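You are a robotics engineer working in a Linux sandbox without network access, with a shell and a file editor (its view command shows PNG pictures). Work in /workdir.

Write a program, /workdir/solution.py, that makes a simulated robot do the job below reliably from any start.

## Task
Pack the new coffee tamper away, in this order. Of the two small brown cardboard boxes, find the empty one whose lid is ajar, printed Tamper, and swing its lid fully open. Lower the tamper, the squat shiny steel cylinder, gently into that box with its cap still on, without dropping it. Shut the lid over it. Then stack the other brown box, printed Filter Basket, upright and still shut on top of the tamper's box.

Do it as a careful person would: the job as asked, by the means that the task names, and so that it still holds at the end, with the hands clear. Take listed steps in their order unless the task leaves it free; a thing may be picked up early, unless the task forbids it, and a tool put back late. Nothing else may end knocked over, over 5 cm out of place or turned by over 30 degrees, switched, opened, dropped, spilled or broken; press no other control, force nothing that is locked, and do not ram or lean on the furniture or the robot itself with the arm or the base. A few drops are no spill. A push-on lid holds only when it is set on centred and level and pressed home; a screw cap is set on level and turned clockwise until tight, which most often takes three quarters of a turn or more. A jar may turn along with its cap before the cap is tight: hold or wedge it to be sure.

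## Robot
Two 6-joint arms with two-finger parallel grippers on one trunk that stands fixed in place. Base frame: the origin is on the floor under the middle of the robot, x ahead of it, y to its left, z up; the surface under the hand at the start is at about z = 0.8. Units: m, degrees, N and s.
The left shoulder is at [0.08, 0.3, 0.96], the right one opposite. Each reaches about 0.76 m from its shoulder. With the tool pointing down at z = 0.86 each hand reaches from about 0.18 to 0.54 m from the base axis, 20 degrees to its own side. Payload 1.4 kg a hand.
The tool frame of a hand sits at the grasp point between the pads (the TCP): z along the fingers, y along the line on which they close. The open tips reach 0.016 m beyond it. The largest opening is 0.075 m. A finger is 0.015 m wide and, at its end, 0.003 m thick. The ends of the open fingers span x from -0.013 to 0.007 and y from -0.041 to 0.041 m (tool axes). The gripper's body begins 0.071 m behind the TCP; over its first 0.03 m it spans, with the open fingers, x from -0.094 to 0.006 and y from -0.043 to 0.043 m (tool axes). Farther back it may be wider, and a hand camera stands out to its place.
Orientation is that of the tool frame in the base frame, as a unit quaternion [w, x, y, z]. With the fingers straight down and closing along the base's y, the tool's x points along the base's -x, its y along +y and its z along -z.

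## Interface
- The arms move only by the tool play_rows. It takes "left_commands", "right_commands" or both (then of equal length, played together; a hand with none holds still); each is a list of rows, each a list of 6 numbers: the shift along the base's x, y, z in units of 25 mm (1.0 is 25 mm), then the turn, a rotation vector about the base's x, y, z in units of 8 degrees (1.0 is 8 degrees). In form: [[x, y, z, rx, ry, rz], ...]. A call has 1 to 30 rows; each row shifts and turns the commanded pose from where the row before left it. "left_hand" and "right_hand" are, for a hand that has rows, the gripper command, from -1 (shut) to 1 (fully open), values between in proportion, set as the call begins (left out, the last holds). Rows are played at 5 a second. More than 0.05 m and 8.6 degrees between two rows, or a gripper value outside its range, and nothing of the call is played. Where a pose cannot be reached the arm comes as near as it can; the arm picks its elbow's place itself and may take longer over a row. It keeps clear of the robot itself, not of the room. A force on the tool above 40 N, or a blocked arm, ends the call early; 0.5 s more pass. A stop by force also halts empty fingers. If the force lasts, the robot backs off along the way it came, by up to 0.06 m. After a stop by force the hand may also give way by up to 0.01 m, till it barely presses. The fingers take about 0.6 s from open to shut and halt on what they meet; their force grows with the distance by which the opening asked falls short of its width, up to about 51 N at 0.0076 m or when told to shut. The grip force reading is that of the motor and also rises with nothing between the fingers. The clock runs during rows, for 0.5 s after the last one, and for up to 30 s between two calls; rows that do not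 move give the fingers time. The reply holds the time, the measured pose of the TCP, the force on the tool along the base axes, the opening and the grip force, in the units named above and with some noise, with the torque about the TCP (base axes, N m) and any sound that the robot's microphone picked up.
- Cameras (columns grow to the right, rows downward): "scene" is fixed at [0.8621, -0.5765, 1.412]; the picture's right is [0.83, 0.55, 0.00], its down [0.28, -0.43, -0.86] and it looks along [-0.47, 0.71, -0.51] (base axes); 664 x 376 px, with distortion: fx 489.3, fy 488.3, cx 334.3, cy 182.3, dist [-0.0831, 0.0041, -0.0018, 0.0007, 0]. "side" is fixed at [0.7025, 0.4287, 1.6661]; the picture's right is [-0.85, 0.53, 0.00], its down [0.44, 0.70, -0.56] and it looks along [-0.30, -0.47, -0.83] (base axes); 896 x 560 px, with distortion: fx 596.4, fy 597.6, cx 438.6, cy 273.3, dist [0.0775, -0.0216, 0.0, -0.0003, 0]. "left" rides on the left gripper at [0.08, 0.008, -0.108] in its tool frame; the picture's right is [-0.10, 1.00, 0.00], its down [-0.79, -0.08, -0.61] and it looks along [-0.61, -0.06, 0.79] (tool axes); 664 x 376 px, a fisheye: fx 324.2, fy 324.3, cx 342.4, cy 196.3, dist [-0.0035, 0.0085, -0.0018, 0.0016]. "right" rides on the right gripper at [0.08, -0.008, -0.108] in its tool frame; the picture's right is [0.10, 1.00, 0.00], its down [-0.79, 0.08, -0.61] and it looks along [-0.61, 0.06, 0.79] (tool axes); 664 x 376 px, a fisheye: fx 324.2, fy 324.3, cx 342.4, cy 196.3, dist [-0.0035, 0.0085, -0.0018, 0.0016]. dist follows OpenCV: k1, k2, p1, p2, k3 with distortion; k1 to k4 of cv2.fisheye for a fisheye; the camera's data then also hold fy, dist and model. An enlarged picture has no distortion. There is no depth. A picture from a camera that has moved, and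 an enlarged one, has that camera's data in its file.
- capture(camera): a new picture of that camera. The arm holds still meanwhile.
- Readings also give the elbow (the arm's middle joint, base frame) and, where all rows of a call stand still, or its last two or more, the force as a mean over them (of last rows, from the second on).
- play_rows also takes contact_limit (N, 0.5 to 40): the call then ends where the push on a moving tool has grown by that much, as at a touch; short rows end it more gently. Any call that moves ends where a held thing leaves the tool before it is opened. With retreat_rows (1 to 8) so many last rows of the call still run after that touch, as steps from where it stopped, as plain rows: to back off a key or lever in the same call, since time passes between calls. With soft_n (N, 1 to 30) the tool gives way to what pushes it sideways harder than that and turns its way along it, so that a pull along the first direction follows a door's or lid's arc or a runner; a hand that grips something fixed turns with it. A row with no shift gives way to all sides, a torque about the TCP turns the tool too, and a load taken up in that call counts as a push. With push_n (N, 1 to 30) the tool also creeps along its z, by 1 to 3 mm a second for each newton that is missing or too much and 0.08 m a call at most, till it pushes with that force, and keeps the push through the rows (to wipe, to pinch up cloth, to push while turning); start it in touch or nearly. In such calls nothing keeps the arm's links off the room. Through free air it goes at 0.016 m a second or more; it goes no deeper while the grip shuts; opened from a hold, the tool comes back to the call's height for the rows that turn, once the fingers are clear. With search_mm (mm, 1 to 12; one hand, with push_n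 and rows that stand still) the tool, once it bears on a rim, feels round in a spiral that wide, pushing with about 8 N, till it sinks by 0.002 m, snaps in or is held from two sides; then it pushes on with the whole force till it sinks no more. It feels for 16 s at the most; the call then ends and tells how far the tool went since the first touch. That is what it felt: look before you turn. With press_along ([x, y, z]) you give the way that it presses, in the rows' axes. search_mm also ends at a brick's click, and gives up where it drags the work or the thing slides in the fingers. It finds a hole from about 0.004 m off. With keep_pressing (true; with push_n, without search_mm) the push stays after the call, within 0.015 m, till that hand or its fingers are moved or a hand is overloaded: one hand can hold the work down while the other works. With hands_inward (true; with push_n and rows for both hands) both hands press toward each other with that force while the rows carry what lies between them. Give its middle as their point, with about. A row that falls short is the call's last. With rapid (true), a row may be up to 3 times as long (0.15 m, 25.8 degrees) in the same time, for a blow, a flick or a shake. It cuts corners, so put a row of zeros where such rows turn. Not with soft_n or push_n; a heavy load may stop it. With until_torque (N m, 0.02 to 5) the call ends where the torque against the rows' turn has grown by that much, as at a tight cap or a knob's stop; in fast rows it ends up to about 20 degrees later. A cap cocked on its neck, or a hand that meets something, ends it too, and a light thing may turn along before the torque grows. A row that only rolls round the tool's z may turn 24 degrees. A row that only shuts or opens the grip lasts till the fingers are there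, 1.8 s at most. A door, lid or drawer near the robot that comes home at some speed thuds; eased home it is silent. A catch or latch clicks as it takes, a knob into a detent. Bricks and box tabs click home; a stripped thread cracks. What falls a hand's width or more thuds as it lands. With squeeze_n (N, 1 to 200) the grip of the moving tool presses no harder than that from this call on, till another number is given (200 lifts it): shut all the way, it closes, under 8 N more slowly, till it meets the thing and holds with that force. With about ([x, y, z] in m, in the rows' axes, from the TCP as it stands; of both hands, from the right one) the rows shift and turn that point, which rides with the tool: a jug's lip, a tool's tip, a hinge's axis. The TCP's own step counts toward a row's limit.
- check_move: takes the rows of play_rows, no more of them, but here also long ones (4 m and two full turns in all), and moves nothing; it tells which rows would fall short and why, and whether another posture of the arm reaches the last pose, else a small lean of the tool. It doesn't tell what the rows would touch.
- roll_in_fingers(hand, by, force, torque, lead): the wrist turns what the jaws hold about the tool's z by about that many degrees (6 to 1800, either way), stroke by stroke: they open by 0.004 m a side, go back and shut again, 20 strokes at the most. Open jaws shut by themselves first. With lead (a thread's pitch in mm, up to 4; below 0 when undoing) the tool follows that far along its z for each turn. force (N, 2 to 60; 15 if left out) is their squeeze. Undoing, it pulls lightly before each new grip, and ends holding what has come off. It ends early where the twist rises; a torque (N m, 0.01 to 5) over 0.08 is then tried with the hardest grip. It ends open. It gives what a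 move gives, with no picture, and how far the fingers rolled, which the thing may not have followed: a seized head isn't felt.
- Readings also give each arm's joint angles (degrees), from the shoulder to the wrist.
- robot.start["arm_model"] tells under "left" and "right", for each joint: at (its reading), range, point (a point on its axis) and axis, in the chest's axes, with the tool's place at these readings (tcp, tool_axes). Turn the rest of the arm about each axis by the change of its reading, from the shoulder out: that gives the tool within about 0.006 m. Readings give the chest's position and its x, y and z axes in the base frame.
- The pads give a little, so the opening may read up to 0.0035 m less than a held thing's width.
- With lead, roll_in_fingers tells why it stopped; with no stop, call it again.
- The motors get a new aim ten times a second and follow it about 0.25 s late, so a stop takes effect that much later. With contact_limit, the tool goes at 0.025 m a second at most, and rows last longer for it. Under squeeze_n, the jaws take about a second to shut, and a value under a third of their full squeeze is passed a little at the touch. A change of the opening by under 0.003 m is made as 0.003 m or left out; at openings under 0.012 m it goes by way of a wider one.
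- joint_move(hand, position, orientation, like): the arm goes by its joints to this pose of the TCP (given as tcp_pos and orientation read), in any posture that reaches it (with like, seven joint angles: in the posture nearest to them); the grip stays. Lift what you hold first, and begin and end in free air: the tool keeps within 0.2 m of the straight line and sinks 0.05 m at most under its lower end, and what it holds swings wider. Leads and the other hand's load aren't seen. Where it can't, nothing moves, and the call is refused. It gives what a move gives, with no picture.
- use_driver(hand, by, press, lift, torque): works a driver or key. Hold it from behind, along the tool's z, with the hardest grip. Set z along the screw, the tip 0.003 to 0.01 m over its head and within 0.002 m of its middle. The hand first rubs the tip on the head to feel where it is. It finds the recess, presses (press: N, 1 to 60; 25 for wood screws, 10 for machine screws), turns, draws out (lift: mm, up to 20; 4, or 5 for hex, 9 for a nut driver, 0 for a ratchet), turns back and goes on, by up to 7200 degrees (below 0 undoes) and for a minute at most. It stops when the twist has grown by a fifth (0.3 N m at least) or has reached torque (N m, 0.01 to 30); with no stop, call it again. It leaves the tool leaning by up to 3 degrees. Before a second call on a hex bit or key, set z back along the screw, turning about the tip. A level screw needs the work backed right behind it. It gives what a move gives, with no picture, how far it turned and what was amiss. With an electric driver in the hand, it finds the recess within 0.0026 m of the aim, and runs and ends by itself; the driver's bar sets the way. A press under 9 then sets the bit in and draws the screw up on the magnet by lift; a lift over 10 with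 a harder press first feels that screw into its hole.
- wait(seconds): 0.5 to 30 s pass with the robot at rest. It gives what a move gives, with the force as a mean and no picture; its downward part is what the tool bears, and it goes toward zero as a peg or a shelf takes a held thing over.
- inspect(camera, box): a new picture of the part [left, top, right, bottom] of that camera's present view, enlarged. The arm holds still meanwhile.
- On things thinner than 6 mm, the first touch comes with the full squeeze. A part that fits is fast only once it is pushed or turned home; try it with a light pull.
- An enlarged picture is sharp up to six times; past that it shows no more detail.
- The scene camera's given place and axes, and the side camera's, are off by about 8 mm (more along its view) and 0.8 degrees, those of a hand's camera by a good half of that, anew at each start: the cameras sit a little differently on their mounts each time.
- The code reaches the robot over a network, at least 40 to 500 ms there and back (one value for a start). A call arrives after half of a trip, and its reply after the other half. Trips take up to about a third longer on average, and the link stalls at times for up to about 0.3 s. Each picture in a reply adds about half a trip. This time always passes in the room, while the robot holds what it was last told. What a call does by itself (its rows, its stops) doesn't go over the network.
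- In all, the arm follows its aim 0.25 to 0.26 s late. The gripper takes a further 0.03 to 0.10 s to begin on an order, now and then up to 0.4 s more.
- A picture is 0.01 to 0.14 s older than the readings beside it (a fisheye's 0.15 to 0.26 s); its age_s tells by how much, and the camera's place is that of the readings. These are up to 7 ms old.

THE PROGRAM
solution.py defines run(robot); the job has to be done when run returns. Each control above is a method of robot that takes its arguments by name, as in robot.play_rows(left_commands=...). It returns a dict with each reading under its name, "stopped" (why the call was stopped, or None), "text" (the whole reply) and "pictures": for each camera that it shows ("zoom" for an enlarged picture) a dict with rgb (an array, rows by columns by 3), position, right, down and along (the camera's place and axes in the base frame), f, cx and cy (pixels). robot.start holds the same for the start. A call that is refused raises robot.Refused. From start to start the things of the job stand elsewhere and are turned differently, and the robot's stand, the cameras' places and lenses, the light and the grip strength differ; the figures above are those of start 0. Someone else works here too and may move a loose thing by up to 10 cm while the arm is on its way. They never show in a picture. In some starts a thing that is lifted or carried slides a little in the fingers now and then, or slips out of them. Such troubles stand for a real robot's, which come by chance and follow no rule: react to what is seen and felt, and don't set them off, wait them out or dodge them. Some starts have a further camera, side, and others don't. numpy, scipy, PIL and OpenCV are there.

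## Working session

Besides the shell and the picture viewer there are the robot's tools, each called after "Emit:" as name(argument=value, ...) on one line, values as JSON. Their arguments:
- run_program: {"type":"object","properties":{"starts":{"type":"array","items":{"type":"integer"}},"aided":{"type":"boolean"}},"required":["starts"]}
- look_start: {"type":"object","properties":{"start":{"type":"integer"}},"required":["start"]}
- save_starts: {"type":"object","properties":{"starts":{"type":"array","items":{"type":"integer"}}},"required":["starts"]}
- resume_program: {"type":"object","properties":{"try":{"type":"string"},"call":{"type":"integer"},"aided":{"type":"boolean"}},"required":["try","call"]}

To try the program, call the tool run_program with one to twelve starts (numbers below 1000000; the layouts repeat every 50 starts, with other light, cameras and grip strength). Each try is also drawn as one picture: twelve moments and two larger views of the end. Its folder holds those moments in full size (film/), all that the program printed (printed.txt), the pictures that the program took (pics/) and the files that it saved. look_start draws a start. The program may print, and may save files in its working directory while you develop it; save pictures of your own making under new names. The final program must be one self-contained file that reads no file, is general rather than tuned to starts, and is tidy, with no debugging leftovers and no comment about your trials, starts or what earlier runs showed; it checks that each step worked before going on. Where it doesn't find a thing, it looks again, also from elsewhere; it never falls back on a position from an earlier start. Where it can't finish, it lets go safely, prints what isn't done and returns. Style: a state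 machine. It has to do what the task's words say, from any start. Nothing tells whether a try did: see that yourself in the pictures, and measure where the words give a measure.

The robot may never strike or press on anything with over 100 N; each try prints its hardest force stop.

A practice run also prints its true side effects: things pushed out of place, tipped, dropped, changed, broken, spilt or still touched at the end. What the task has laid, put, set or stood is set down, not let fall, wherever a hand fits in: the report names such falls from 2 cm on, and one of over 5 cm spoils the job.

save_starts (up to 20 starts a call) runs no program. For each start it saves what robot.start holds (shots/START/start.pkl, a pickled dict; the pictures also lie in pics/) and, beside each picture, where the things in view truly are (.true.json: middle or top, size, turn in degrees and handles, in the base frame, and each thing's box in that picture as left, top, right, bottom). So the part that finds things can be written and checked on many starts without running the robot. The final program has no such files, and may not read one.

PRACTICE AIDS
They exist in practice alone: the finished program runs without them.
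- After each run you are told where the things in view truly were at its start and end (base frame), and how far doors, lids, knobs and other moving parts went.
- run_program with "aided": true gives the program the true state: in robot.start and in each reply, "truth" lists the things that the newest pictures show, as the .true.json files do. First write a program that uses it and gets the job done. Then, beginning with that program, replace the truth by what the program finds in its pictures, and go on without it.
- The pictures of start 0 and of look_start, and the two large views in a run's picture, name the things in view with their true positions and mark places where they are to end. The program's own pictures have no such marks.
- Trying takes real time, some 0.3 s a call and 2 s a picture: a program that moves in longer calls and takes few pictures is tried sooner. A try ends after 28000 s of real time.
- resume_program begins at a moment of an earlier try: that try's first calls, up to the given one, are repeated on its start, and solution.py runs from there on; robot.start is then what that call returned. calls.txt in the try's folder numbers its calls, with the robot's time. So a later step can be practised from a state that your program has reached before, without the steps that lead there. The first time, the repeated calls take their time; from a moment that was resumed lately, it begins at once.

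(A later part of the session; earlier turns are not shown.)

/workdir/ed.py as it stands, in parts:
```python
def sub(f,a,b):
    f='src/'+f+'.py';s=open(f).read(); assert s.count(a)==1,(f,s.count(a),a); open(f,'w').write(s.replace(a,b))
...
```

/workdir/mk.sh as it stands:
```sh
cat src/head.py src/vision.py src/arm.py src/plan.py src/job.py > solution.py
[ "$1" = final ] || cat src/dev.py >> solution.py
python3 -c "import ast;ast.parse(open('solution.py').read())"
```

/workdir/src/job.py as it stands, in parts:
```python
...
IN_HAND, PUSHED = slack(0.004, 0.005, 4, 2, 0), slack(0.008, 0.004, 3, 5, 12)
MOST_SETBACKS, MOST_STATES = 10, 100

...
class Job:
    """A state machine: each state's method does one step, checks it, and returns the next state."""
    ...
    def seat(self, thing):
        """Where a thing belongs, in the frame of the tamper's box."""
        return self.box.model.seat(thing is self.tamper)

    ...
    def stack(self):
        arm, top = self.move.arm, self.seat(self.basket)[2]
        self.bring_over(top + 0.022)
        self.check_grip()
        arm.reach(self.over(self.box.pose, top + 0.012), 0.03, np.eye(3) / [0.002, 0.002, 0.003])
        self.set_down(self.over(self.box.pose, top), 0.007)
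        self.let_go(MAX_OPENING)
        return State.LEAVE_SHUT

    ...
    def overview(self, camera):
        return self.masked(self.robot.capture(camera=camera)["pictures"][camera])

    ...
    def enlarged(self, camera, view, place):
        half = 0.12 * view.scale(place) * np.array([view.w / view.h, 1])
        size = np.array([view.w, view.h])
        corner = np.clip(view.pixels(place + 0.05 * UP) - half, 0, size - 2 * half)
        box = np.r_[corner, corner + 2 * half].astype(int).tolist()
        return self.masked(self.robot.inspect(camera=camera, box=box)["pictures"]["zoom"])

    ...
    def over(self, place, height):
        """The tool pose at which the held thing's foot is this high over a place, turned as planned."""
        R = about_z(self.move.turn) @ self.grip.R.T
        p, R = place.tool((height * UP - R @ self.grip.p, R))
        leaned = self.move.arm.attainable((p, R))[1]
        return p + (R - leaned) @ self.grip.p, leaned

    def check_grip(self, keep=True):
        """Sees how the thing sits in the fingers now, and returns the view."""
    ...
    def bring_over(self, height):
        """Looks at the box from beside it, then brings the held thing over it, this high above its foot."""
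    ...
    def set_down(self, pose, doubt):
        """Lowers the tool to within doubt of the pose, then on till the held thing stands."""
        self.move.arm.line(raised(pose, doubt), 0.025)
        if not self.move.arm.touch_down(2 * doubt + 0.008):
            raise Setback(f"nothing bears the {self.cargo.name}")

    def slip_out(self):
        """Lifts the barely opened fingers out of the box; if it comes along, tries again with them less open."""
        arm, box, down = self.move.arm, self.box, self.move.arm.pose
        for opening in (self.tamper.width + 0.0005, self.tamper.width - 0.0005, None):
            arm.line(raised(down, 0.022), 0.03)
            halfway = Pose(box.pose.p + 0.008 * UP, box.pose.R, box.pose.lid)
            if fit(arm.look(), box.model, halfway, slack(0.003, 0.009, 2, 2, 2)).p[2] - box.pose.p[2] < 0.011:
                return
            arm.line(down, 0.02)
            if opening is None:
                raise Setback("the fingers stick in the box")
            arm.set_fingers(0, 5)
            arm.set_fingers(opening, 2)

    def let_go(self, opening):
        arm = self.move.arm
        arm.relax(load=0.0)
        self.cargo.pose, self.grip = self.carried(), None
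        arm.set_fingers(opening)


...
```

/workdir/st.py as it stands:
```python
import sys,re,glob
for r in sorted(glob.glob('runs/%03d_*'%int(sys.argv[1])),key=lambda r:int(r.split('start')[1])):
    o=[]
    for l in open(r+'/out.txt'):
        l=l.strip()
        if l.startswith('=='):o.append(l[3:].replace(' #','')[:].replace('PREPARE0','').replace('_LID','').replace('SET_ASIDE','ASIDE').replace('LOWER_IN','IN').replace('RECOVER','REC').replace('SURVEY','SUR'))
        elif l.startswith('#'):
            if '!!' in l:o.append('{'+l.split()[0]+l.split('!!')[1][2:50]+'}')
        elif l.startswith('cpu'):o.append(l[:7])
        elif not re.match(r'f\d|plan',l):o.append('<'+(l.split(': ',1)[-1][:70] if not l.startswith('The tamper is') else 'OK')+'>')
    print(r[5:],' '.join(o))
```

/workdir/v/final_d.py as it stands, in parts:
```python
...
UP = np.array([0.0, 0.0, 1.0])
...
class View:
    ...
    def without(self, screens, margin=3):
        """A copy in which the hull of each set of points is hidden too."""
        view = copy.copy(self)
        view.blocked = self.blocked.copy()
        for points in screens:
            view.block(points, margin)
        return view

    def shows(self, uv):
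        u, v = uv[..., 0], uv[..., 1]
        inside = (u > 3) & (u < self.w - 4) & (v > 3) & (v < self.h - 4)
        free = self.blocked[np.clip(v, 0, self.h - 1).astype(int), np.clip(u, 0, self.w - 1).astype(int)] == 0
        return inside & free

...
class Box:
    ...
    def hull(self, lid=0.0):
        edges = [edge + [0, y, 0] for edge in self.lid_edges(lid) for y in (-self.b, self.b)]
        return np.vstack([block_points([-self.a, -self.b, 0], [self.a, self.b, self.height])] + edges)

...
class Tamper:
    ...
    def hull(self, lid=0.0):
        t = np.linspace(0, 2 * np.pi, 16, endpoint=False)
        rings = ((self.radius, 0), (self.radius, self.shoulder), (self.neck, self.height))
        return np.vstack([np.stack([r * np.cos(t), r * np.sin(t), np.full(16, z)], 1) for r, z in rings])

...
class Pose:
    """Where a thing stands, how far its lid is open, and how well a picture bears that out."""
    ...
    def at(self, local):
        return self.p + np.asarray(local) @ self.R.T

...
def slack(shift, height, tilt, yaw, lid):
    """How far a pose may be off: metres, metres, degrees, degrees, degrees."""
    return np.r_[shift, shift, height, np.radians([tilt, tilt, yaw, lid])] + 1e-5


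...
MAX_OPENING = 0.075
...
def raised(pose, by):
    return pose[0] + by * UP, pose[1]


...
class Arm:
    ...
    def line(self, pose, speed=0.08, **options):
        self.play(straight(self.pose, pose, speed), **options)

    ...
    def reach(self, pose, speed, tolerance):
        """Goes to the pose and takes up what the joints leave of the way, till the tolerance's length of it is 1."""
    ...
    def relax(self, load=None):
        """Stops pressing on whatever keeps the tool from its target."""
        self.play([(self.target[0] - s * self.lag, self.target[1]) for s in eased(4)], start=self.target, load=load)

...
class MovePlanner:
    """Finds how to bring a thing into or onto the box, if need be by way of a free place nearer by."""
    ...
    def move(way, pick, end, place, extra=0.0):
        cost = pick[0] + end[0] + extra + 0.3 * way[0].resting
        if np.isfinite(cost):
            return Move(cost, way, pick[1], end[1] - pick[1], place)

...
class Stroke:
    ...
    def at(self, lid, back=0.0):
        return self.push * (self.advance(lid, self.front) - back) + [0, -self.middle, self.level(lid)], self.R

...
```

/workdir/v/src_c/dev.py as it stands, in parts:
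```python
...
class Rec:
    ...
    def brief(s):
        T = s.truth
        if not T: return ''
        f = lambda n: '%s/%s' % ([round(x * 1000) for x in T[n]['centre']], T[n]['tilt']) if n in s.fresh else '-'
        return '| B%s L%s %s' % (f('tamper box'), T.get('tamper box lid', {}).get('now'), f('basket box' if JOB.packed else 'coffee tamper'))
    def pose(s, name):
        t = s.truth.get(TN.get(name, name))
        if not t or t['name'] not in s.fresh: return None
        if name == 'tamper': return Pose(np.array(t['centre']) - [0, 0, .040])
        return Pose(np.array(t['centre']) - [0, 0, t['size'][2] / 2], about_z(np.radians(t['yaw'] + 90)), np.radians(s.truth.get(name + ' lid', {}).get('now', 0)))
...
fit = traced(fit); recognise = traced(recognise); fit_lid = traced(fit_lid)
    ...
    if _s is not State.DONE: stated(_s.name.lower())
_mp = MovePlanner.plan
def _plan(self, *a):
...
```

View /workdir/v/m.png

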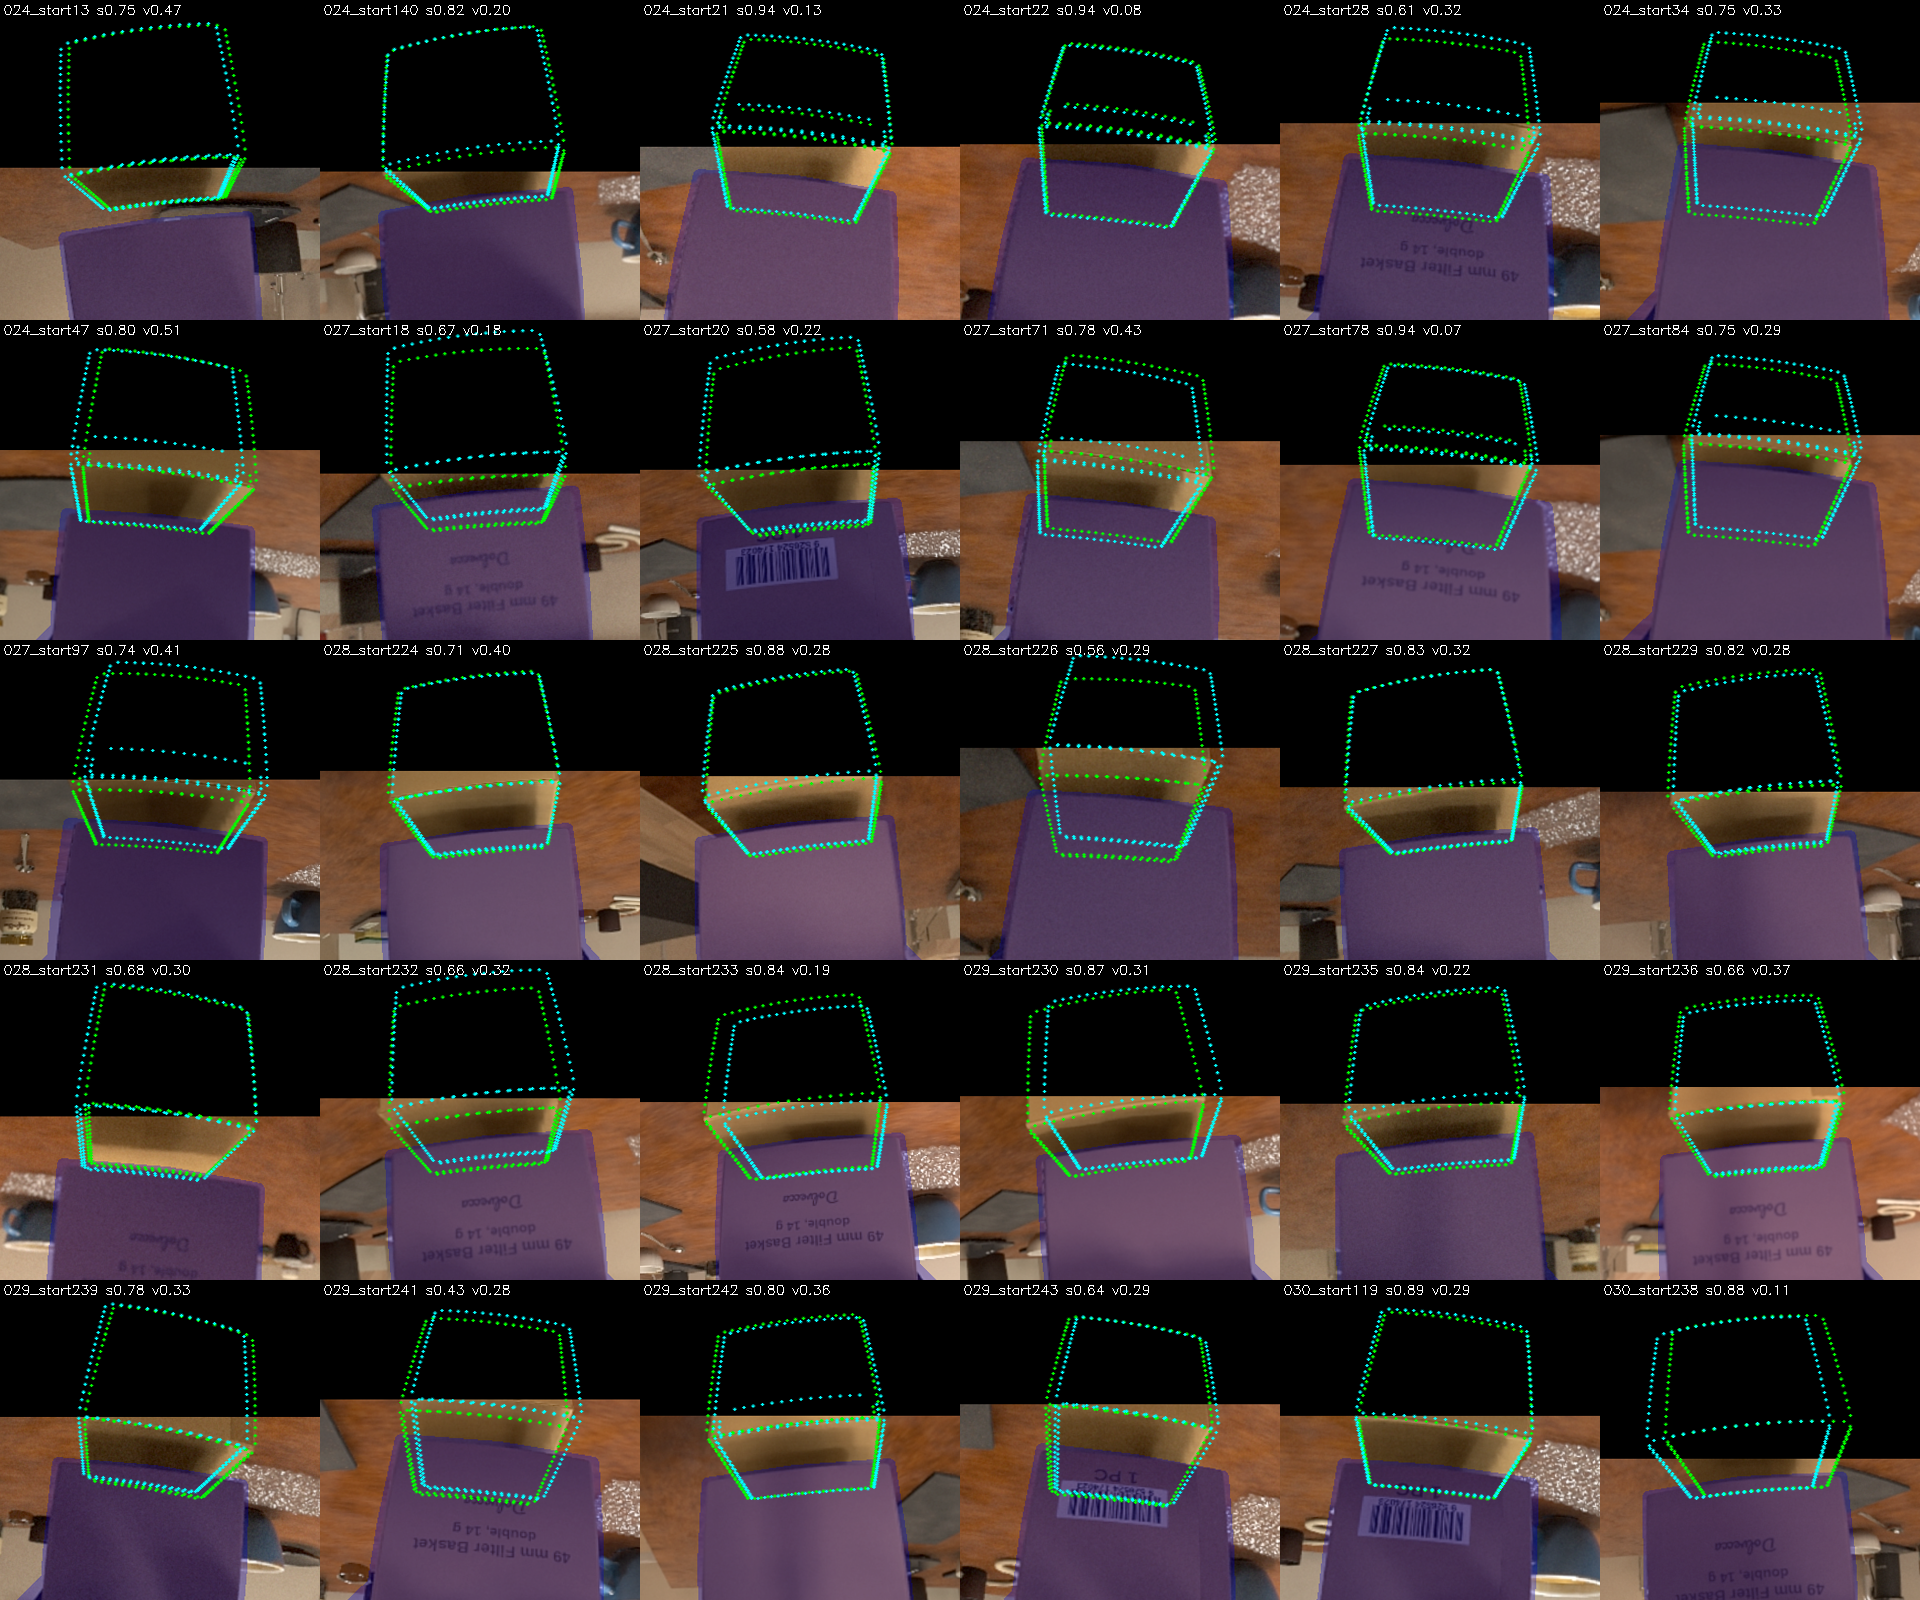

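```bash
cd /workdir; rm -rf v/src_d; cp -r src v/src_d; cat ed.py; python3 - <<'E'
from ed import sub
sub('src/job.py','''        arm, top = self.move.arm, self.seat(self.basket)[2]
        self.bring_over(top + 0.022)
        self.check_grip()
        arm.reach(self.over(self.box.pose, top + 0.012), 0.03, np.eye(3) / [0.002, 0.002, 0.003])
        self.set_down(self.over(self.box.pose, top), 0.007)
        self.let_go(MAX_OPENING)
''','''        arm, box, top = self.move.arm, self.box, self.seat(self.basket)[2]
        self.bring_over(top + 0.022)
        self.check_grip()
        for lifts in itertools.count():
            arm.reach(self.over(box.pose, top + 0.012), 0.03, np.eye(3) / [0.002, 0.002, 0.003])
            self.set_down(self.over(box.pose, top), 0.007)
            if self.overhang() < 0.006 or lifts == 2:
                break
            arm.relax()
            arm.line(raised(arm.pose, 0.012), 0.03)
        self.let_go(MAX_OPENING)
''')
sub('src/job.py','''    def slip_out(self):''','''    def overhang(self):
        """How far the held basket box stands off the middle of the box that bears it, if enough of that shows."""
        view, box = self.check_grip(keep=False), self.box
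        if view is None:
            return 0.0
        under = Pose(self.basket.pose.p - box.pose.R @ self.seat(self.basket), box.pose.R)
        seen = fit(view.without([self.basket.pose.at(self.basket.model.hull())]), box.model, under, UNDER)
        if seen.support < 0.7 or seen.seen < 0.1:
            return 0.0
        box.pose = seen
        return np.linalg.norm(seen.change[:2])

    def slip_out(self):''')
sub('src/job.py','''MOST_SETBACKS, MOST_STATES''','''UNDER = slack(0.007, 0.0015, 2, 2, 0)
MOST_SETBACKS, MOST_STATES''')
sub('src/dev.py','''_mp = MovePlanner.plan''','''_oh = Job.overhang
def _overhang(self):
    d = _oh(self); print('  overhang %.1f' % (d * 1000), REC.brief())
    self.enlarged('scene', self.overview('scene'), self.basket.pose.p - 0.05 * UP)
    return d
Job.overhang = _overhang
_mp = MovePlanner.plan''')
E
sh mk.sh
```

```text
def sub(f,a,b):
    f='src/'+f+'.py';s=open(f).read(); assert s.count(a)==1,(f,s.count(a),a); open(f,'w').write(s.replace(a,b))
def between(f,a,b,new):
    f='src/'+f+'.py';s=open(f).read(); assert s.count(a)==1,(f,s.count(a),a); i=s.index(a); j=s.index(b,i+1) if b else len(s); open(f,'w').write(s[:i]+new+s[j:])
Traceback (most recent call last):
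  File "<stdin>", line 2, in <module>
  File "/workdir/ed.py", line 2, in sub
    f='src/'+f+'.py';s=open(f).read(); assert s.count(a)==1,(f,s.count(a),a); open(f,'w').write(s.replace(a,b))
                       ~~~~^^^
FileNotFoundError: [Errno 2] No such file or directory: 'src/src/job.py.py'
```

Emit:
run_program(starts=[733,730,231,238,246,159,167,248], aided=true)

```text
start 733: the program ran to its end; ended at 312 s after 161 calls; force stops 0; side effects: none; picture: runs/047_start733/film.png
truly, at the start (base frame, m): tamper box lid middle [0.479, -0.041, 0.894], turned to 44.3 degrees (shut 0.0, open 150.0); coffee tamper middle [0.701, 0.008, 0.845], turned -70.0 degrees; tamper box middle [0.484, -0.042, 0.834], turned -104.0 degrees; basket box middle [0.577, 0.195, 0.832], turned -84.0 degrees; basket box lid middle [0.581, 0.195, 0.864], turned to -0.0 degrees (shut 0.0, open 150.0); tamping mat middle [0.61, -0.38, 0.803], turned -86.0 degrees; espresso cup middle [0.575, 0.46, 0.828], turned 180.0 degrees; espresso cup middle [0.59, 0.55, 0.828], turned 110.0 degrees; milk pitcher middle [0.701, 0.435, 0.847], turned 60.0 degrees; kitchen scale middle [0.63, -0.61, 0.809], turned -90.0 degrees; kitchen scale tare button middle [0.544, -0.665, 0.819], slid to -0.0 (shut 0.0, open 0.002); bubble wrap middle [0.694, 0.031, 0.803], its own corners [[0.645, 0.128, 0.809], [0.647, -0.067, 0.809], [0.753, -0.07, 0.803], [0.745, 0.129, 0.803]], 100% lying open; teaspoon middle [0.765, -0.41, 0.807], turned -10.0 degrees; tamper cap middle [0.701, 0.008, 0.818], turned -70.0 degrees; sugar bowl middle [0.79, -0.495, 0.82], turned -90.0 degrees
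truly, at the end (base frame, m): tamper box lid middle [0.488, -0.042, 0.868], turned to -0.0 degrees (shut 0.0, open 150.0); tamper box middle [0.483, -0.041, 0.834], turned -100.0 degrees; basket box middle [0.495, -0.043, 0.901], turned -101.0 degrees; espresso cup middle [0.575, 0.46, 0.828], turned 180.0 degrees; espresso cup middle [0.59, 0.55, 0.828], turned 110.0 degrees; tamping mat middle [0.61, -0.38, 0.803], turned -86.0 degrees; kitchen scale tare button middle [0.544, -0.665, 0.819], slid to -0.0 (shut 0.0, open 0.002)
truly, parts that move: tamper box lid turns from 0 (shut) to 150 (open) degrees: 44.3 at the start, -0 to 150 on the way, -0 at the end; basket box lid turns from 0 (shut) to 150 (open) degrees: -0 at the start, -0 to -0 on the way, -0 at the end; kitchen scale tare button slides from 0 (shut) to 2 (open) mm: -0 at the start, -0 to -0 on the way, -0 at the end

start 730: the program ran to its end; ended at 288 s after 159 calls; force stops 0; side effects: none; picture: runs/047_start730/film.png
truly, at the start (base frame, m): tamper box lid middle [0.435, 0.006, 0.894], turned to 44.3 degrees (shut 0.0, open 150.0); coffee tamper middle [0.701, 0.058, 0.845], turned -70.0 degrees; tamper box middle [0.44, 0.003, 0.834], turned -120.0 degrees; basket box middle [0.666, 0.346, 0.832], turned 63.0 degrees; tamping mat middle [0.61, -0.33, 0.803], turned -86.0 degrees; basket box lid middle [0.662, 0.348, 0.864], turned to -0.0 degrees (shut 0.0, open 150.0); espresso cup middle [0.575, 0.51, 0.828], turned 180.0 degrees; kitchen scale tare button middle [0.544, -0.615, 0.819], slid to -0.0 (shut 0.0, open 0.002); kitchen scale middle [0.63, -0.56, 0.809], turned -90.0 degrees; espresso cup middle [0.59, 0.6, 0.828], turned 110.0 degrees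; milk pitcher middle [0.701, 0.485, 0.847], turned 60.0 degrees; bubble wrap middle [0.694, 0.081, 0.803], its own corners [[0.645, 0.178, 0.809], [0.647, -0.017, 0.809], [0.753, -0.02, 0.803], [0.745, 0.179, 0.803]], 100% lying open; tamper cap middle [0.701, 0.058, 0.818], turned -70.0 degrees; teaspoon middle [0.765, -0.36, 0.807], turned -10.0 degrees; sugar bowl middle [0.79, -0.445, 0.82], turned -90.0 degrees
truly, at the end (base frame, m): tamper box lid middle [0.441, 0.003, 0.868], turned to -0.0 degrees (shut 0.0, open 150.0); tamper box middle [0.438, 0.005, 0.834], turned -121.0 degrees; basket box middle [0.437, -0.007, 0.901], turned 53.0 degrees; espresso cup middle [0.575, 0.51, 0.828], turned 180.0 degrees; tamping mat middle [0.61, -0.33, 0.803], turned -86.0 degrees; espresso cup middle [0.59, 0.6, 0.828], turned 110.0 degrees
truly, parts that move: tamper box lid turns from 0 (shut) to 150 (open) degrees: 44.3 at the start, -0 to 150 on the way, -0 at the end; basket box lid turns from 0 (shut) to 150 (open) degrees: -0 at the start, -0 to 0.1 on the way, -0 at the end; kitchen scale tare button slides from 0 (shut) to 2 (open) mm: -0 at the start, -0 to -0 on the way, -0 at the end; brew lever turns from 0 (shut) to 62 (open) degrees: -0 at the start, -0 to -0 on the way, -0 at the end; steam wand turns from 0 (shut) to 55 (open) degrees: -0 at the start, -0 to -0 on the way, -0 at the end

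start 231: the program ran to its end; ended at 342 s after 180 calls; force stops 0; side effects: none; picture: runs/047_start231/film.png
truly, at the start (base frame, m): tamper box lid middle [0.37, -0.174, 0.894], turned to 44.3 degrees (shut 0.0, open 150.0); coffee tamper middle [0.701, -0.092, 0.845], turned -70.0 degrees; tamper box middle [0.373, -0.179, 0.834], turned -147.0 degrees; basket box middle [0.52, 0.172, 0.832], turned -68.0 degrees; basket box lid middle [0.524, 0.174, 0.864], turned to -0.0 degrees (shut 0.0, open 150.0); espresso cup middle [0.575, 0.36, 0.828], turned 180.0 degrees; espresso cup middle [0.59, 0.45, 0.828], turned 110.0 degrees; tamping mat middle [0.61, -0.48, 0.803], turned -86.0 degrees; milk pitcher middle [0.701, 0.335, 0.847], turned 60.0 degrees; tamper cap middle [0.701, -0.092, 0.818], turned -70.0 degrees; bubble wrap middle [0.694, -0.069, 0.803], its own corners [[0.645, 0.028, 0.809], [0.647, -0.167, 0.809], [0.753, -0.17, 0.803], [0.745, 0.029, 0.803]], 100% lying open; brew lever middle [0.647, 0.57, 1.048], turned to -0.0 degrees (shut 0.0, open 62.0)
truly, at the end (base frame, m): tamper box lid middle [0.374, -0.18, 0.868], turned to -0.0 degrees (shut 0.0, open 150.0); coffee tamper middle [0.372, -0.178, 0.842], turned -85.0 degrees; tamper box middle [0.372, -0.177, 0.834], turned -148.0 degrees; basket box middle [0.363, -0.183, 0.901], turned -51.0 degrees; basket box lid middle [0.366, -0.181, 0.934], turned to -0.0 degrees (shut 0.0, open 150.0); tamper cap middle [0.372, -0.178, 0.815], turned -85.0 degrees; espresso cup middle [0.575, 0.36, 0.828], turned 180.0 degrees; espresso cup middle [0.59, 0.45, 0.828], turned 110.0 degrees; tamping mat middle [0.61, -0.48, 0.803], turned -86.0 degrees;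 brew lever middle [0.647, 0.57, 1.048], turned to -0.0 degrees (shut 0.0, open 62.0)
truly, parts that move: tamper box lid turns from 0 (shut) to 150 (open) degrees: 44.3 at the start, -0 to 150 on the way, -0 at the end; basket box lid turns from 0 (shut) to 150 (open) degrees: -0 at the start, -0 to 0.2 on the way, -0 at the end; brew lever turns from 0 (shut) to 62 (open) degrees: -0 at the start, -0 to -0 on the way, -0 at the end

start 238: the program ran to its end; ended at 315 s after 166 calls; force stops 0; side effects: none; picture: runs/047_start238/film.png
truly, at the start (base frame, m): tamper box lid middle [0.382, -0.195, 0.894], turned to 44.3 degrees (shut 0.0, open 150.0); coffee tamper middle [0.651, 0.008, 0.845], turned -70.0 degrees; tamper box middle [0.385, -0.2, 0.834], turned -150.0 degrees; basket box middle [0.561, 0.205, 0.832], turned -103.0 degrees; basket box lid middle [0.565, 0.204, 0.864], turned to -0.0 degrees (shut 0.0, open 150.0); tamping mat middle [0.56, -0.38, 0.803], turned -86.0 degrees; espresso cup middle [0.525, 0.46, 0.828], turned 180.0 degrees; espresso cup middle [0.54, 0.55, 0.828], turned 110.0 degrees; milk pitcher middle [0.651, 0.435, 0.847], turned 60.0 degrees; kitchen scale middle [0.58, -0.61, 0.809], turned -90.0 degrees; teaspoon middle [0.715, -0.41, 0.807], turned -10.0 degrees; bubble wrap middle [0.644, 0.031, 0.803], its own corners [[0.595, 0.128, 0.809], [0.597, -0.067, 0.809], [0.703, -0.07, 0.803], [0.695, 0.129, 0.803]], 100% lying open; kitchen scale tare button middle [0.494, -0.665, 0.819], slid to -0.0 (shut 0.0, open 0.002); tamper cap middle [0.651, 0.008, 0.818], turned -70.0 degrees; sugar bowl middle [0.74, -0.495, 0.82], turned -90.0 degrees; brew lever middle [0.597, 0.67, 1.048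], turned to -0.0 degrees (shut 0.0, open 62.0)
truly, at the end (base frame, m): tamper box lid middle [0.386, -0.201, 0.868], turned to -0.0 degrees (shut 0.0, open 150.0); tamper box middle [0.384, -0.197, 0.834], turned -148.0 degrees; basket box middle [0.375, -0.191, 0.901], turned -155.0 degrees; basket box lid middle [0.377, -0.195, 0.934], turned to -0.0 degrees (shut 0.0, open 150.0); espresso cup middle [0.525, 0.46, 0.828], turned 180.0 degrees; espresso cup middle [0.54, 0.55, 0.828], turned 110.0 degrees; tamping mat middle [0.56, -0.38, 0.803], turned -86.0 degrees; kitchen scale tare button middle [0.494, -0.665, 0.819], slid to -0.0 (shut 0.0, open 0.002); kitchen scale middle [0.58, -0.61, 0.809], turned -90.0 degrees; brew lever middle [0.597, 0.67, 1.048], turned to -0.0 degrees (shut 0.0, open 62.0)
truly, parts that move: tamper box lid turns from 0 (shut) to 150 (open) degrees: 44.3 at the start, -0 to 150 on the way, -0 at the end; basket box lid turns from 0 (shut) to 150 (open) degrees: -0 at the start, -0 to -0 on the way, -0 at the end; kitchen scale tare button slides from 0 (shut) to 2 (open) mm: -0 at the start, -0 to -0 on the way, -0 at the end; brew lever turns from 0 (shut) to 62 (open) degrees: -0 at the start, -0 to -0 on the way, -0 at the end

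start 246: the program ran to its end; ended at 305 s after 167 calls; force stops 0; side effects: none; picture: runs/047_start246/film.png
truly, at the start (base frame, m): tamper box lid middle [0.446, -0.187, 0.894], turned to 44.3 degrees (shut 0.0, open 150.0); coffee tamper middle [0.701, 0.008, 0.845], turned -70.0 degrees; tamper box middle [0.442, -0.184, 0.834], turned 54.0 degrees; basket box middle [0.774, 0.251, 0.832], turned -95.0 degrees; tamping mat middle [0.61, -0.38, 0.803], turned -86.0 degrees; espresso cup middle [0.575, 0.46, 0.828], turned 180.0 degrees; espresso cup middle [0.59, 0.55, 0.828], turned 110.0 degrees; milk pitcher middle [0.701, 0.435, 0.847], turned 60.0 degrees; basket box lid middle [0.778, 0.251, 0.864], turned to -0.0 degrees (shut 0.0, open 150.0); kitchen scale middle [0.63, -0.61, 0.809], turned -90.0 degrees; kitchen scale tare button middle [0.544, -0.665, 0.819], slid to -0.0 (shut 0.0, open 0.002); bubble wrap middle [0.694, 0.031, 0.803], its own corners [[0.645, 0.128, 0.809], [0.647, -0.067, 0.809], [0.753, -0.07, 0.803], [0.745, 0.129, 0.803]], 100% lying open; teaspoon middle [0.765, -0.41, 0.807], turned -10.0 degrees; tamper cap middle [0.701, 0.008, 0.818], turned -70.0 degrees; sugar bowl middle [0.79, -0.495, 0.82], turned -90.0 degrees
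truly, at the end (base frame, m): tamper box lid middle [0.441, -0.182, 0.868], turned to -0.0 degrees (shut 0.0, open 150.0); tamper box middle [0.444, -0.185, 0.834], turned 55.0 degrees; basket box middle [0.453, -0.185, 0.901], turned -125.0 degrees; basket box lid middle [0.456, -0.187, 0.934], turned to 0.0 degrees (shut 0.0, open 150.0); espresso cup middle [0.575, 0.46, 0.828], turned 180.0 degrees; espresso cup middle [0.59, 0.55, 0.828], turned 110.0 degrees; tamping mat middle [0.61, -0.38, 0.803], turned -86.0 degrees; kitchen scale tare button middle [0.544, -0.665, 0.819], slid to -0.0 (shut 0.0, open 0.002)
truly, parts that move: tamper box lid turns from 0 (shut) to 150 (open) degrees: 44.3 at the start, -0 to 150 on the way, -0 at the end; basket box lid turns from 0 (shut) to 150 (open) degrees: -0 at the start, -0 to 0.3 on the way, 0 at the end; kitchen scale tare button slides from 0 (shut) to 2 (open) mm: -0 at the start, -0 to -0 on the way, -0 at the end; steam wand turns from 0 (shut) to 55 (open) degrees: -0 at the start, -0 to -0 on the way, -0 at the end; steam knob turns from 0 (shut) to 120 (open) degrees: 0 at the start, 0 to 0 on the way, 0 at the end

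start 159: the program ran to its end; ended at 483 s after 250 calls; force stops 0; side effects: none; picture: runs/047_start159/film.png
truly, at the start (base frame, m): tamper box lid middle [0.508, -0.208, 0.894], turned to 44.3 degrees (shut 0.0, open 150.0); coffee tamper middle [0.701, 0.008, 0.845], turned -70.0 degrees; tamper box middle [0.507, -0.203, 0.834], turned 7.0 degrees; basket box middle [0.705, 0.203, 0.832], turned 16.0 degrees; tamping mat middle [0.61, -0.38, 0.803], turned -86.0 degrees; espresso cup middle [0.575, 0.46, 0.828], turned 180.0 degrees; espresso cup middle [0.59, 0.55, 0.828], turned 110.0 degrees; basket box lid middle [0.704, 0.207, 0.864], turned to -0.0 degrees (shut 0.0, open 150.0); milk pitcher middle [0.701, 0.435, 0.847], turned 60.0 degrees; kitchen scale middle [0.63, -0.61, 0.809], turned -90.0 degrees; kitchen scale tare button middle [0.544, -0.665, 0.819], slid to -0.0 (shut 0.0, open 0.002); bubble wrap middle [0.694, 0.031, 0.803], its own corners [[0.645, 0.128, 0.809], [0.647, -0.067, 0.809], [0.753, -0.07, 0.803], [0.745, 0.129, 0.803]], 100% lying open; teaspoon middle [0.765, -0.41, 0.807], turned -10.0 degrees; tamper cap middle [0.701, 0.008, 0.818], turned -70.0 degrees; sugar bowl middle [0.79, -0.495, 0.82], turned -90.0 degrees
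truly, at the end (base frame, m): tamper box lid middle [0.566, -0.195, 0.868], turned to -0.0 degrees (shut 0.0, open 150.0); tamper box middle [0.567, -0.2, 0.834], turned 8.0 degrees; basket box middle [0.559, -0.201, 0.901], turned -81.0 degrees; espresso cup middle [0.575, 0.46, 0.828], turned 180.0 degrees; basket box lid middle [0.564, -0.2, 0.934], turned to -0.0 degrees (shut 0.0, open 150.0); espresso cup middle [0.59, 0.55, 0.828], turned 110.0 degrees; tamping mat middle [0.61, -0.38, 0.803], turned -86.0 degrees; kitchen scale tare button middle [0.544, -0.665, 0.819], slid to -0.0 (shut 0.0, open 0.002)
truly, parts that move: tamper box lid turns from 0 (shut) to 150 (open) degrees: 44.3 at the start, -0 to 150 on the way, -0 at the end; basket box lid turns from 0 (shut) to 150 (open) degrees: -0 at the start, -0 to -0 on the way, -0 at the end; kitchen scale tare button slides from 0 (shut) to 2 (open) mm: -0 at the start, -0 to -0 on the way, -0 at the end; steam wand turns from 0 (shut) to 55 (open) degrees: -0 at the start, -0 to -0 on the way, -0 at the end

start 167: the program ran to its end; ended at 328 s after 170 calls; force stops 0; side effects: none; picture: runs/047_start167/film.png
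truly, at the start (base frame, m): tamper box lid middle [0.447, -0.219, 0.894], turned to 44.3 degrees (shut 0.0, open 150.0); coffee tamper middle [0.701, 0.008, 0.845], turned -70.0 degrees; tamper box middle [0.45, -0.215, 0.834], turned -37.0 degrees; basket box middle [0.758, 0.267, 0.832], turned 96.0 degrees; tamping mat middle [0.61, -0.38, 0.803], turned -86.0 degrees; espresso cup middle [0.575, 0.46, 0.828], turned 180.0 degrees; espresso cup middle [0.59, 0.55, 0.828], turned 110.0 degrees; milk pitcher middle [0.701, 0.435, 0.847], turned 60.0 degrees; basket box lid middle [0.754, 0.267, 0.864], turned to -0.0 degrees (shut 0.0, open 150.0); kitchen scale middle [0.63, -0.61, 0.809], turned -90.0 degrees; kitchen scale tare button middle [0.544, -0.665, 0.819], slid to -0.0 (shut 0.0, open 0.002); bubble wrap middle [0.694, 0.031, 0.803], its own corners [[0.645, 0.128, 0.809], [0.647, -0.067, 0.809], [0.753, -0.07, 0.803], [0.745, 0.129, 0.803]], 100% lying open; teaspoon middle [0.765, -0.41, 0.807], turned -10.0 degrees; tamper cap middle [0.701, 0.008, 0.818], turned -70.0 degrees; sugar bowl middle [0.79, -0.495, 0.82], turned -90.0 degrees
truly, at the end (base frame, m): tamper box lid middle [0.452, -0.213, 0.868], turned to -0.0 degrees (shut 0.0, open 150.0); tamper box middle [0.449, -0.217, 0.834], turned -36.0 degrees; basket box middle [0.444, -0.214, 0.901], turned 53.0 degrees; basket box lid middle [0.441, -0.211, 0.934], turned to -0.0 degrees (shut 0.0, open 150.0); espresso cup middle [0.575, 0.46, 0.828], turned 180.0 degrees; espresso cup middle [0.59, 0.55, 0.828], turned 110.0 degrees; tamping mat middle [0.61, -0.38, 0.803], turned -86.0 degrees; kitchen scale tare button middle [0.544, -0.665, 0.819], slid to -0.0 (shut 0.0, open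 0.002)
truly, parts that move: tamper box lid turns from 0 (shut) to 150 (open) degrees: 44.3 at the start, -0 to 150 on the way, -0 at the end; basket box lid turns from 0 (shut) to 150 (open) degrees: -0 at the start, -0 to -0 on the way, -0 at the end; kitchen scale tare button slides from 0 (shut) to 2 (open) mm: -0 at the start, -0 to -0 on the way, -0 at the end; steam wand turns from 0 (shut) to 55 (open) degrees: -0 at the start, -0 to -0 on the way, -0 at the end; steam knob turns from 0 (shut) to 120 (open) degrees: 0 at the start, 0 to 0 on the way, 0 at the end

start 248: the program ran to its end; ended at 348 s after 177 calls; force stops 0; side effects: none; picture: runs/047_start248/film.png
truly, at the start (base frame, m): tamper box lid middle [0.449, -0.097, 0.894], turned to 44.3 degrees (shut 0.0, open 150.0); coffee tamper middle [0.751, 0.058, 0.845], turned -70.0 degrees; tamper box middle [0.452, -0.093, 0.834], turned -35.0 degrees; basket box middle [0.637, 0.32, 0.832], turned -6.0 degrees; basket box lid middle [0.637, 0.324, 0.864], turned to -0.0 degrees (shut 0.0, open 150.0); tamping mat middle [0.66, -0.33, 0.803], turned -86.0 degrees; espresso cup middle [0.625, 0.51, 0.828], turned 180.0 degrees; kitchen scale tare button middle [0.594, -0.615, 0.819], slid to -0.0 (shut 0.0, open 0.002); espresso cup middle [0.64, 0.6, 0.828], turned 110.0 degrees; kitchen scale middle [0.68, -0.56, 0.809], turned -90.0 degrees; milk pitcher middle [0.751, 0.485, 0.847], turned 60.0 degrees; bubble wrap middle [0.744, 0.081, 0.803], its own corners [[0.695, 0.178, 0.809], [0.697, -0.017, 0.809], [0.803, -0.02, 0.803], [0.795, 0.179, 0.803]], 100% lying open; tamper cap middle [0.751, 0.058, 0.818], turned -70.0 degrees
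truly, at the end (base frame, m): tamper box lid middle [0.452, -0.096, 0.868], turned to -0.0 degrees (shut 0.0, open 150.0); tamper box middle [0.45, -0.1, 0.834], turned -37.0 degrees; basket box middle [0.445, -0.099, 0.901], turned -44.0 degrees; basket box lid middle [0.448, -0.095, 0.934], turned to -0.0 degrees (shut 0.0, open 150.0); right table drawer middle [0.524, -0.4, 0.707], slid to 0.0 (shut 0.0, open 0.28); espresso cup middle [0.625, 0.51, 0.828], turned 180.0 degrees; kitchen scale tare button middle [0.594, -0.615, 0.819], slid to -0.0 (shut 0.0, open 0.002)
truly, parts that move: tamper box lid turns from 0 (shut) to 150 (open) degrees: 44.3 at the start, -0 to 150 on the way, -0 at the end; basket box lid turns from 0 (shut) to 150 (open) degrees: -0 at the start, -0 to -0 on the way, -0 at the end; kitchen scale tare button slides from 0 (shut) to 2 (open) mm: -0 at the start, -0 to -0 on the way, -0 at the end; right table drawer slides from 0 (shut) to 280 (open) mm: 0 at the start, 0 to 0 on the way, 0 at the end; brew lever turns from 0 (shut) to 62 (open) degrees: -0 at the start, -0 to -0 on the way, -0 at the end; steam wand turns from 0 (shut) to 55 (open) degrees: -0 at the start, -0 to -0 on the way, -0 at the end
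```

```bash
cd /workdir; python3 - <<'E'
from ed import sub
sub('job','''        arm, top = self.move.arm, self.seat(self.basket)[2]
        self.bring_over(top + 0.022)
        self.check_grip()
        arm.reach(self.over(self.box.pose, top + 0.012), 0.03, np.eye(3) / [0.002, 0.002, 0.003])
        self.set_down(self.over(self.box.pose, top), 0.007)
        self.let_go(MAX_OPENING)
''','''        arm, box, top = self.move.arm, self.box, self.seat(self.basket)[2]
        self.bring_over(top + 0.022)
        self.check_grip()
        for lifts in itertools.count():
            arm.reach(self.over(box.pose, top + 0.012), 0.03, np.eye(3) / [0.002, 0.002, 0.003])
            self.set_down(self.over(box.pose, top), 0.007)
            if self.overhang() < 0.006 or lifts == 2:
                break
            arm.relax()
            arm.line(raised(arm.pose, 0.012), 0.03)
        self.let_go(MAX_OPENING)
''')
sub('job','''    def slip_out(self):''','''    def overhang(self):
        """How far the held basket box stands off the middle of the box that bears it, if enough of that shows."""
        view, box = self.check_grip(keep=False), self.box
        if view is None:
            return 0.0
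        under = Pose(self.basket.pose.p - box.pose.R @ self.seat(self.basket), box.pose.R)
        seen = fit(view.without([self.basket.pose.at(self.basket.model.hull())]), box.model, under, UNDER)
        if seen.support < 0.7 or seen.seen < 0.1:
            return 0.0
        box.pose = seen
        return np.linalg.norm(seen.change[:2])

    def slip_out(self):''')
sub('job','''MOST_SETBACKS, MOST_STATES = ''','''UNDER = slack(0.007, 0.0015, 2, 2, 0)
MOST_SETBACKS, MOST_STATES = ''')
sub('dev','''_mp = MovePlanner.plan
''','''_oh = Job.overhang
def _overhang(self):
    d = _oh(self); print('  overhang %.1f' % (d * 1000), REC.brief())
    self.enlarged('scene', self.overview('scene'), self.basket.pose.p - 0.05 * UP)
    return d
Job.overhang = _overhang
_mp = MovePlanner.plan
''')
E
sh mk.sh; grep -c overhang solution.py; python3 st.py 47
```

```text
11
047_start159  SUR6 OPEN12 <the tamper box isn't where it was last seen> REC20 SUR24 OPEN31 PICK60 <4.9, (0.39, -0.04): 4.9, (0.39, 0.0): 5.0, (0.39, 0.04): 5.0, (0.35, -> <4.9, (0.39, -0.04): 4.9, (0.39, 0.0): 4.9, (0.39, 0.04): 5.0, (0.35, -> ASIDE73 PICK90 <3.9, (0.43, -0.2): 4.0, (0.39, -0.16): 4.0, (0.39, -0.12): 3.7, (0.43,> IN103 SHUT152 {#180'heard: thud']} PICK186 <2.4, (0.39, -0.04): 2.5, (0.39, 0.0): 2.5, (0.39, 0.04): 2.5, (0.35, 0> <2.0, (0.39, -0.04): 2.1, (0.39, 0.0): 2.1, (0.39, 0.04): 2.1, (0.35, 0> ASIDE201 LEAVE_SHUT216 PICK219 <2.1, (0.35, 0.08): 2.2, (0.35, -0.12): 1.8, (0.35, 0.12): 1.7, (0.39, > STACK230 LEAVE_SHUT244 CHECK247 <OK> cpu 56 
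047_start167  SUR6 OPEN12 PICK33 <2.7, (0.43, -0.04): 2.7, (0.43, 0.0): 2.8, (0.39, -0.04): 2.8, (0.39, > ASIDE50 PICK70 <2.1, (0.35, -0.04): 2.1, (0.35, 0.0): 2.2, (0.39, 0.04): 2.2, (0.35, 0> IN78 SHUT111 PICK137 <spots {}> STACK150 LEAVE_SHUT164 CHECK167 <OK> cpu 32 
047_start231  SUR6 OPEN11 PICK34 <2.2, (0.51, -0.12): 6.3, (0.51, -0.2): 2.4, (0.47, -0.28): 2.3, (0.51,> <2.3, (0.51, -0.2): 2.4, (0.47, -0.28): 2.4, (0.51, -0.28): 2.3, (0.51,> ASIDE52 PICK72 <1.8, (0.47, -0.08): 1.8, (0.43, -0.36): 1.8, (0.39, -0.36): 1.8, (0.43> <1.8, (0.47, -0.08): 1.8, (0.43, -0.36): 1.8, (0.39, -0.36): 1.8, (0.43> IN86 SHUT115 {#135'heard: thud']} PICK141 <1.9, (0.43, 0.04): 1.9, (0.39, 0.0): 1.9, (0.39, 0.04): 2.0, (0.39, 0.> <1.9, (0.43, 0.04): 1.9, (0.39, 0.0): 2.0, (0.39, 0.04): 2.0, (0.35, 0.> STACK157 LEAVE_SHUT174 CHECK177 <OK> cpu 48 
047_start238  SUR6 OPEN12 PICK32 <2.4, (0.39, 0.0): 2.4, (0.47, -0.08): 5.2, (0.47, -0.04): 4.0, (0.35, > <2.4, (0.39, 0.0): 2.4, (0.39, 0.04): 2.4, (0.35, 0.0): 2.4, (0.35, 0.0> ASIDE43 PICK58 <2.4, (0.31, 0.04): 2.5, (0.31, -0.04): 2.6, (0.35, 0.08): 2.7, (0.31, > IN73 SHUT106 PICK132 <4.3, (0.47, 0.08): 4.3, (0.43, 0.04): 4.4, (0.39, -0.04): 4.4, (0.43, > STACK143 LEAVE_SHUT160 CHECK163 <OK> cpu 44 
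047_start246  SUR6 OPEN12 PICK33 <4.0, (0.39, -0.04): 4.0, (0.39, 0.0): 4.0, (0.39, 0.04): 4.1, (0.35, -> ASIDE47 PICK60 <2.1, (0.39, 0.08): 2.2, (0.35, 0.04): 2.8, (0.35, 0.12): 2.4, (0.43, 0> <2.3, (0.35, 0.12): 2.3, (0.35, -0.12): 2.3, (0.39, 0.08): 2.5, (0.39, > IN72 SHUT104 {#125'heard: thud']} PICK131 <spots {}> STACK147 LEAVE_SHUT161 CHECK164 <OK> cpu 46 
047_start248  SUR6 OPEN12 PICK36 <12.3, (0.43, 0.04): 12.0, (0.39, 0.0): 12.4, (0.39, 0.08): 12.4, (0.43> ASIDE48 PICK65 <3.3, (0.55, 0.0): 5.0, (0.39, 0.16): 4.4}> IN79 SHUT116 {#137'heard: thud']} PICK143 <1.9, (0.47, 0.08): 1.9, (0.51, 0.2): 1.9, (0.47, 0.12): 1.9, (0.47, 0.> STACK156 LEAVE_SHUT171 CHECK174 <OK> cpu 29 
047_start730  SUR6 OPEN12 PICK37 <3.6, (0.51, 0.2): 3.7, (0.47, 0.2): 3.7, (0.43, 0.2): 3.8, (0.51, 0.24> ASIDE50 PICK59 <1.9, (0.39, 0.24): 2.0, (0.47, 0.28): 2.0, (0.43, 0.28): 2.0, (0.39, 0> IN68 SHUT99 {#120'heard: thud']} PICK126 <1.6, (0.47, 0.12): 1.6, (0.51, 0.2): 1.7, (0.47, 0.16): 1.7, (0.51, 0.> <1.7, (0.47, 0.12): 1.7, (0.51, 0.2): 1.7, (0.47, 0.16): 1.7, (0.51, 0.> STACK139 LEAVE_SHUT153 CHECK156 <OK> cpu 35 
047_start733  SUR6 OPEN12 PICK30 <3.8, (0.35, 0.12): 3.7, (0.35, 0.04): 5.7, (0.39, 0.12): 3.5, (0.35, -> <3.7, (0.39, -0.16): 3.9, (0.43, -0.2): 3.8, (0.39, -0.2): 3.9, (0.43, > ASIDE46 PICK61 <2.2, (0.43, -0.32): 2.3, (0.39, -0.32): 2.4, (0.35, -0.2): 2.4, (0.43,> IN69 SHUT104 {#123'heard: thud']} PICK130 <1.8, (0.39, 0.08): 1.8, (0.39, 0.12): 1.8, (0.39, 0.16): 1.9, (0.39, 0> <1.5, (0.39, 0.08): 1.5, (0.39, 0.12): 1.6, (0.39, 0.16): 1.6, (0.39, 0> STACK143 LEAVE_SHUT155 CHECK158 <OK> cpu 31 
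```

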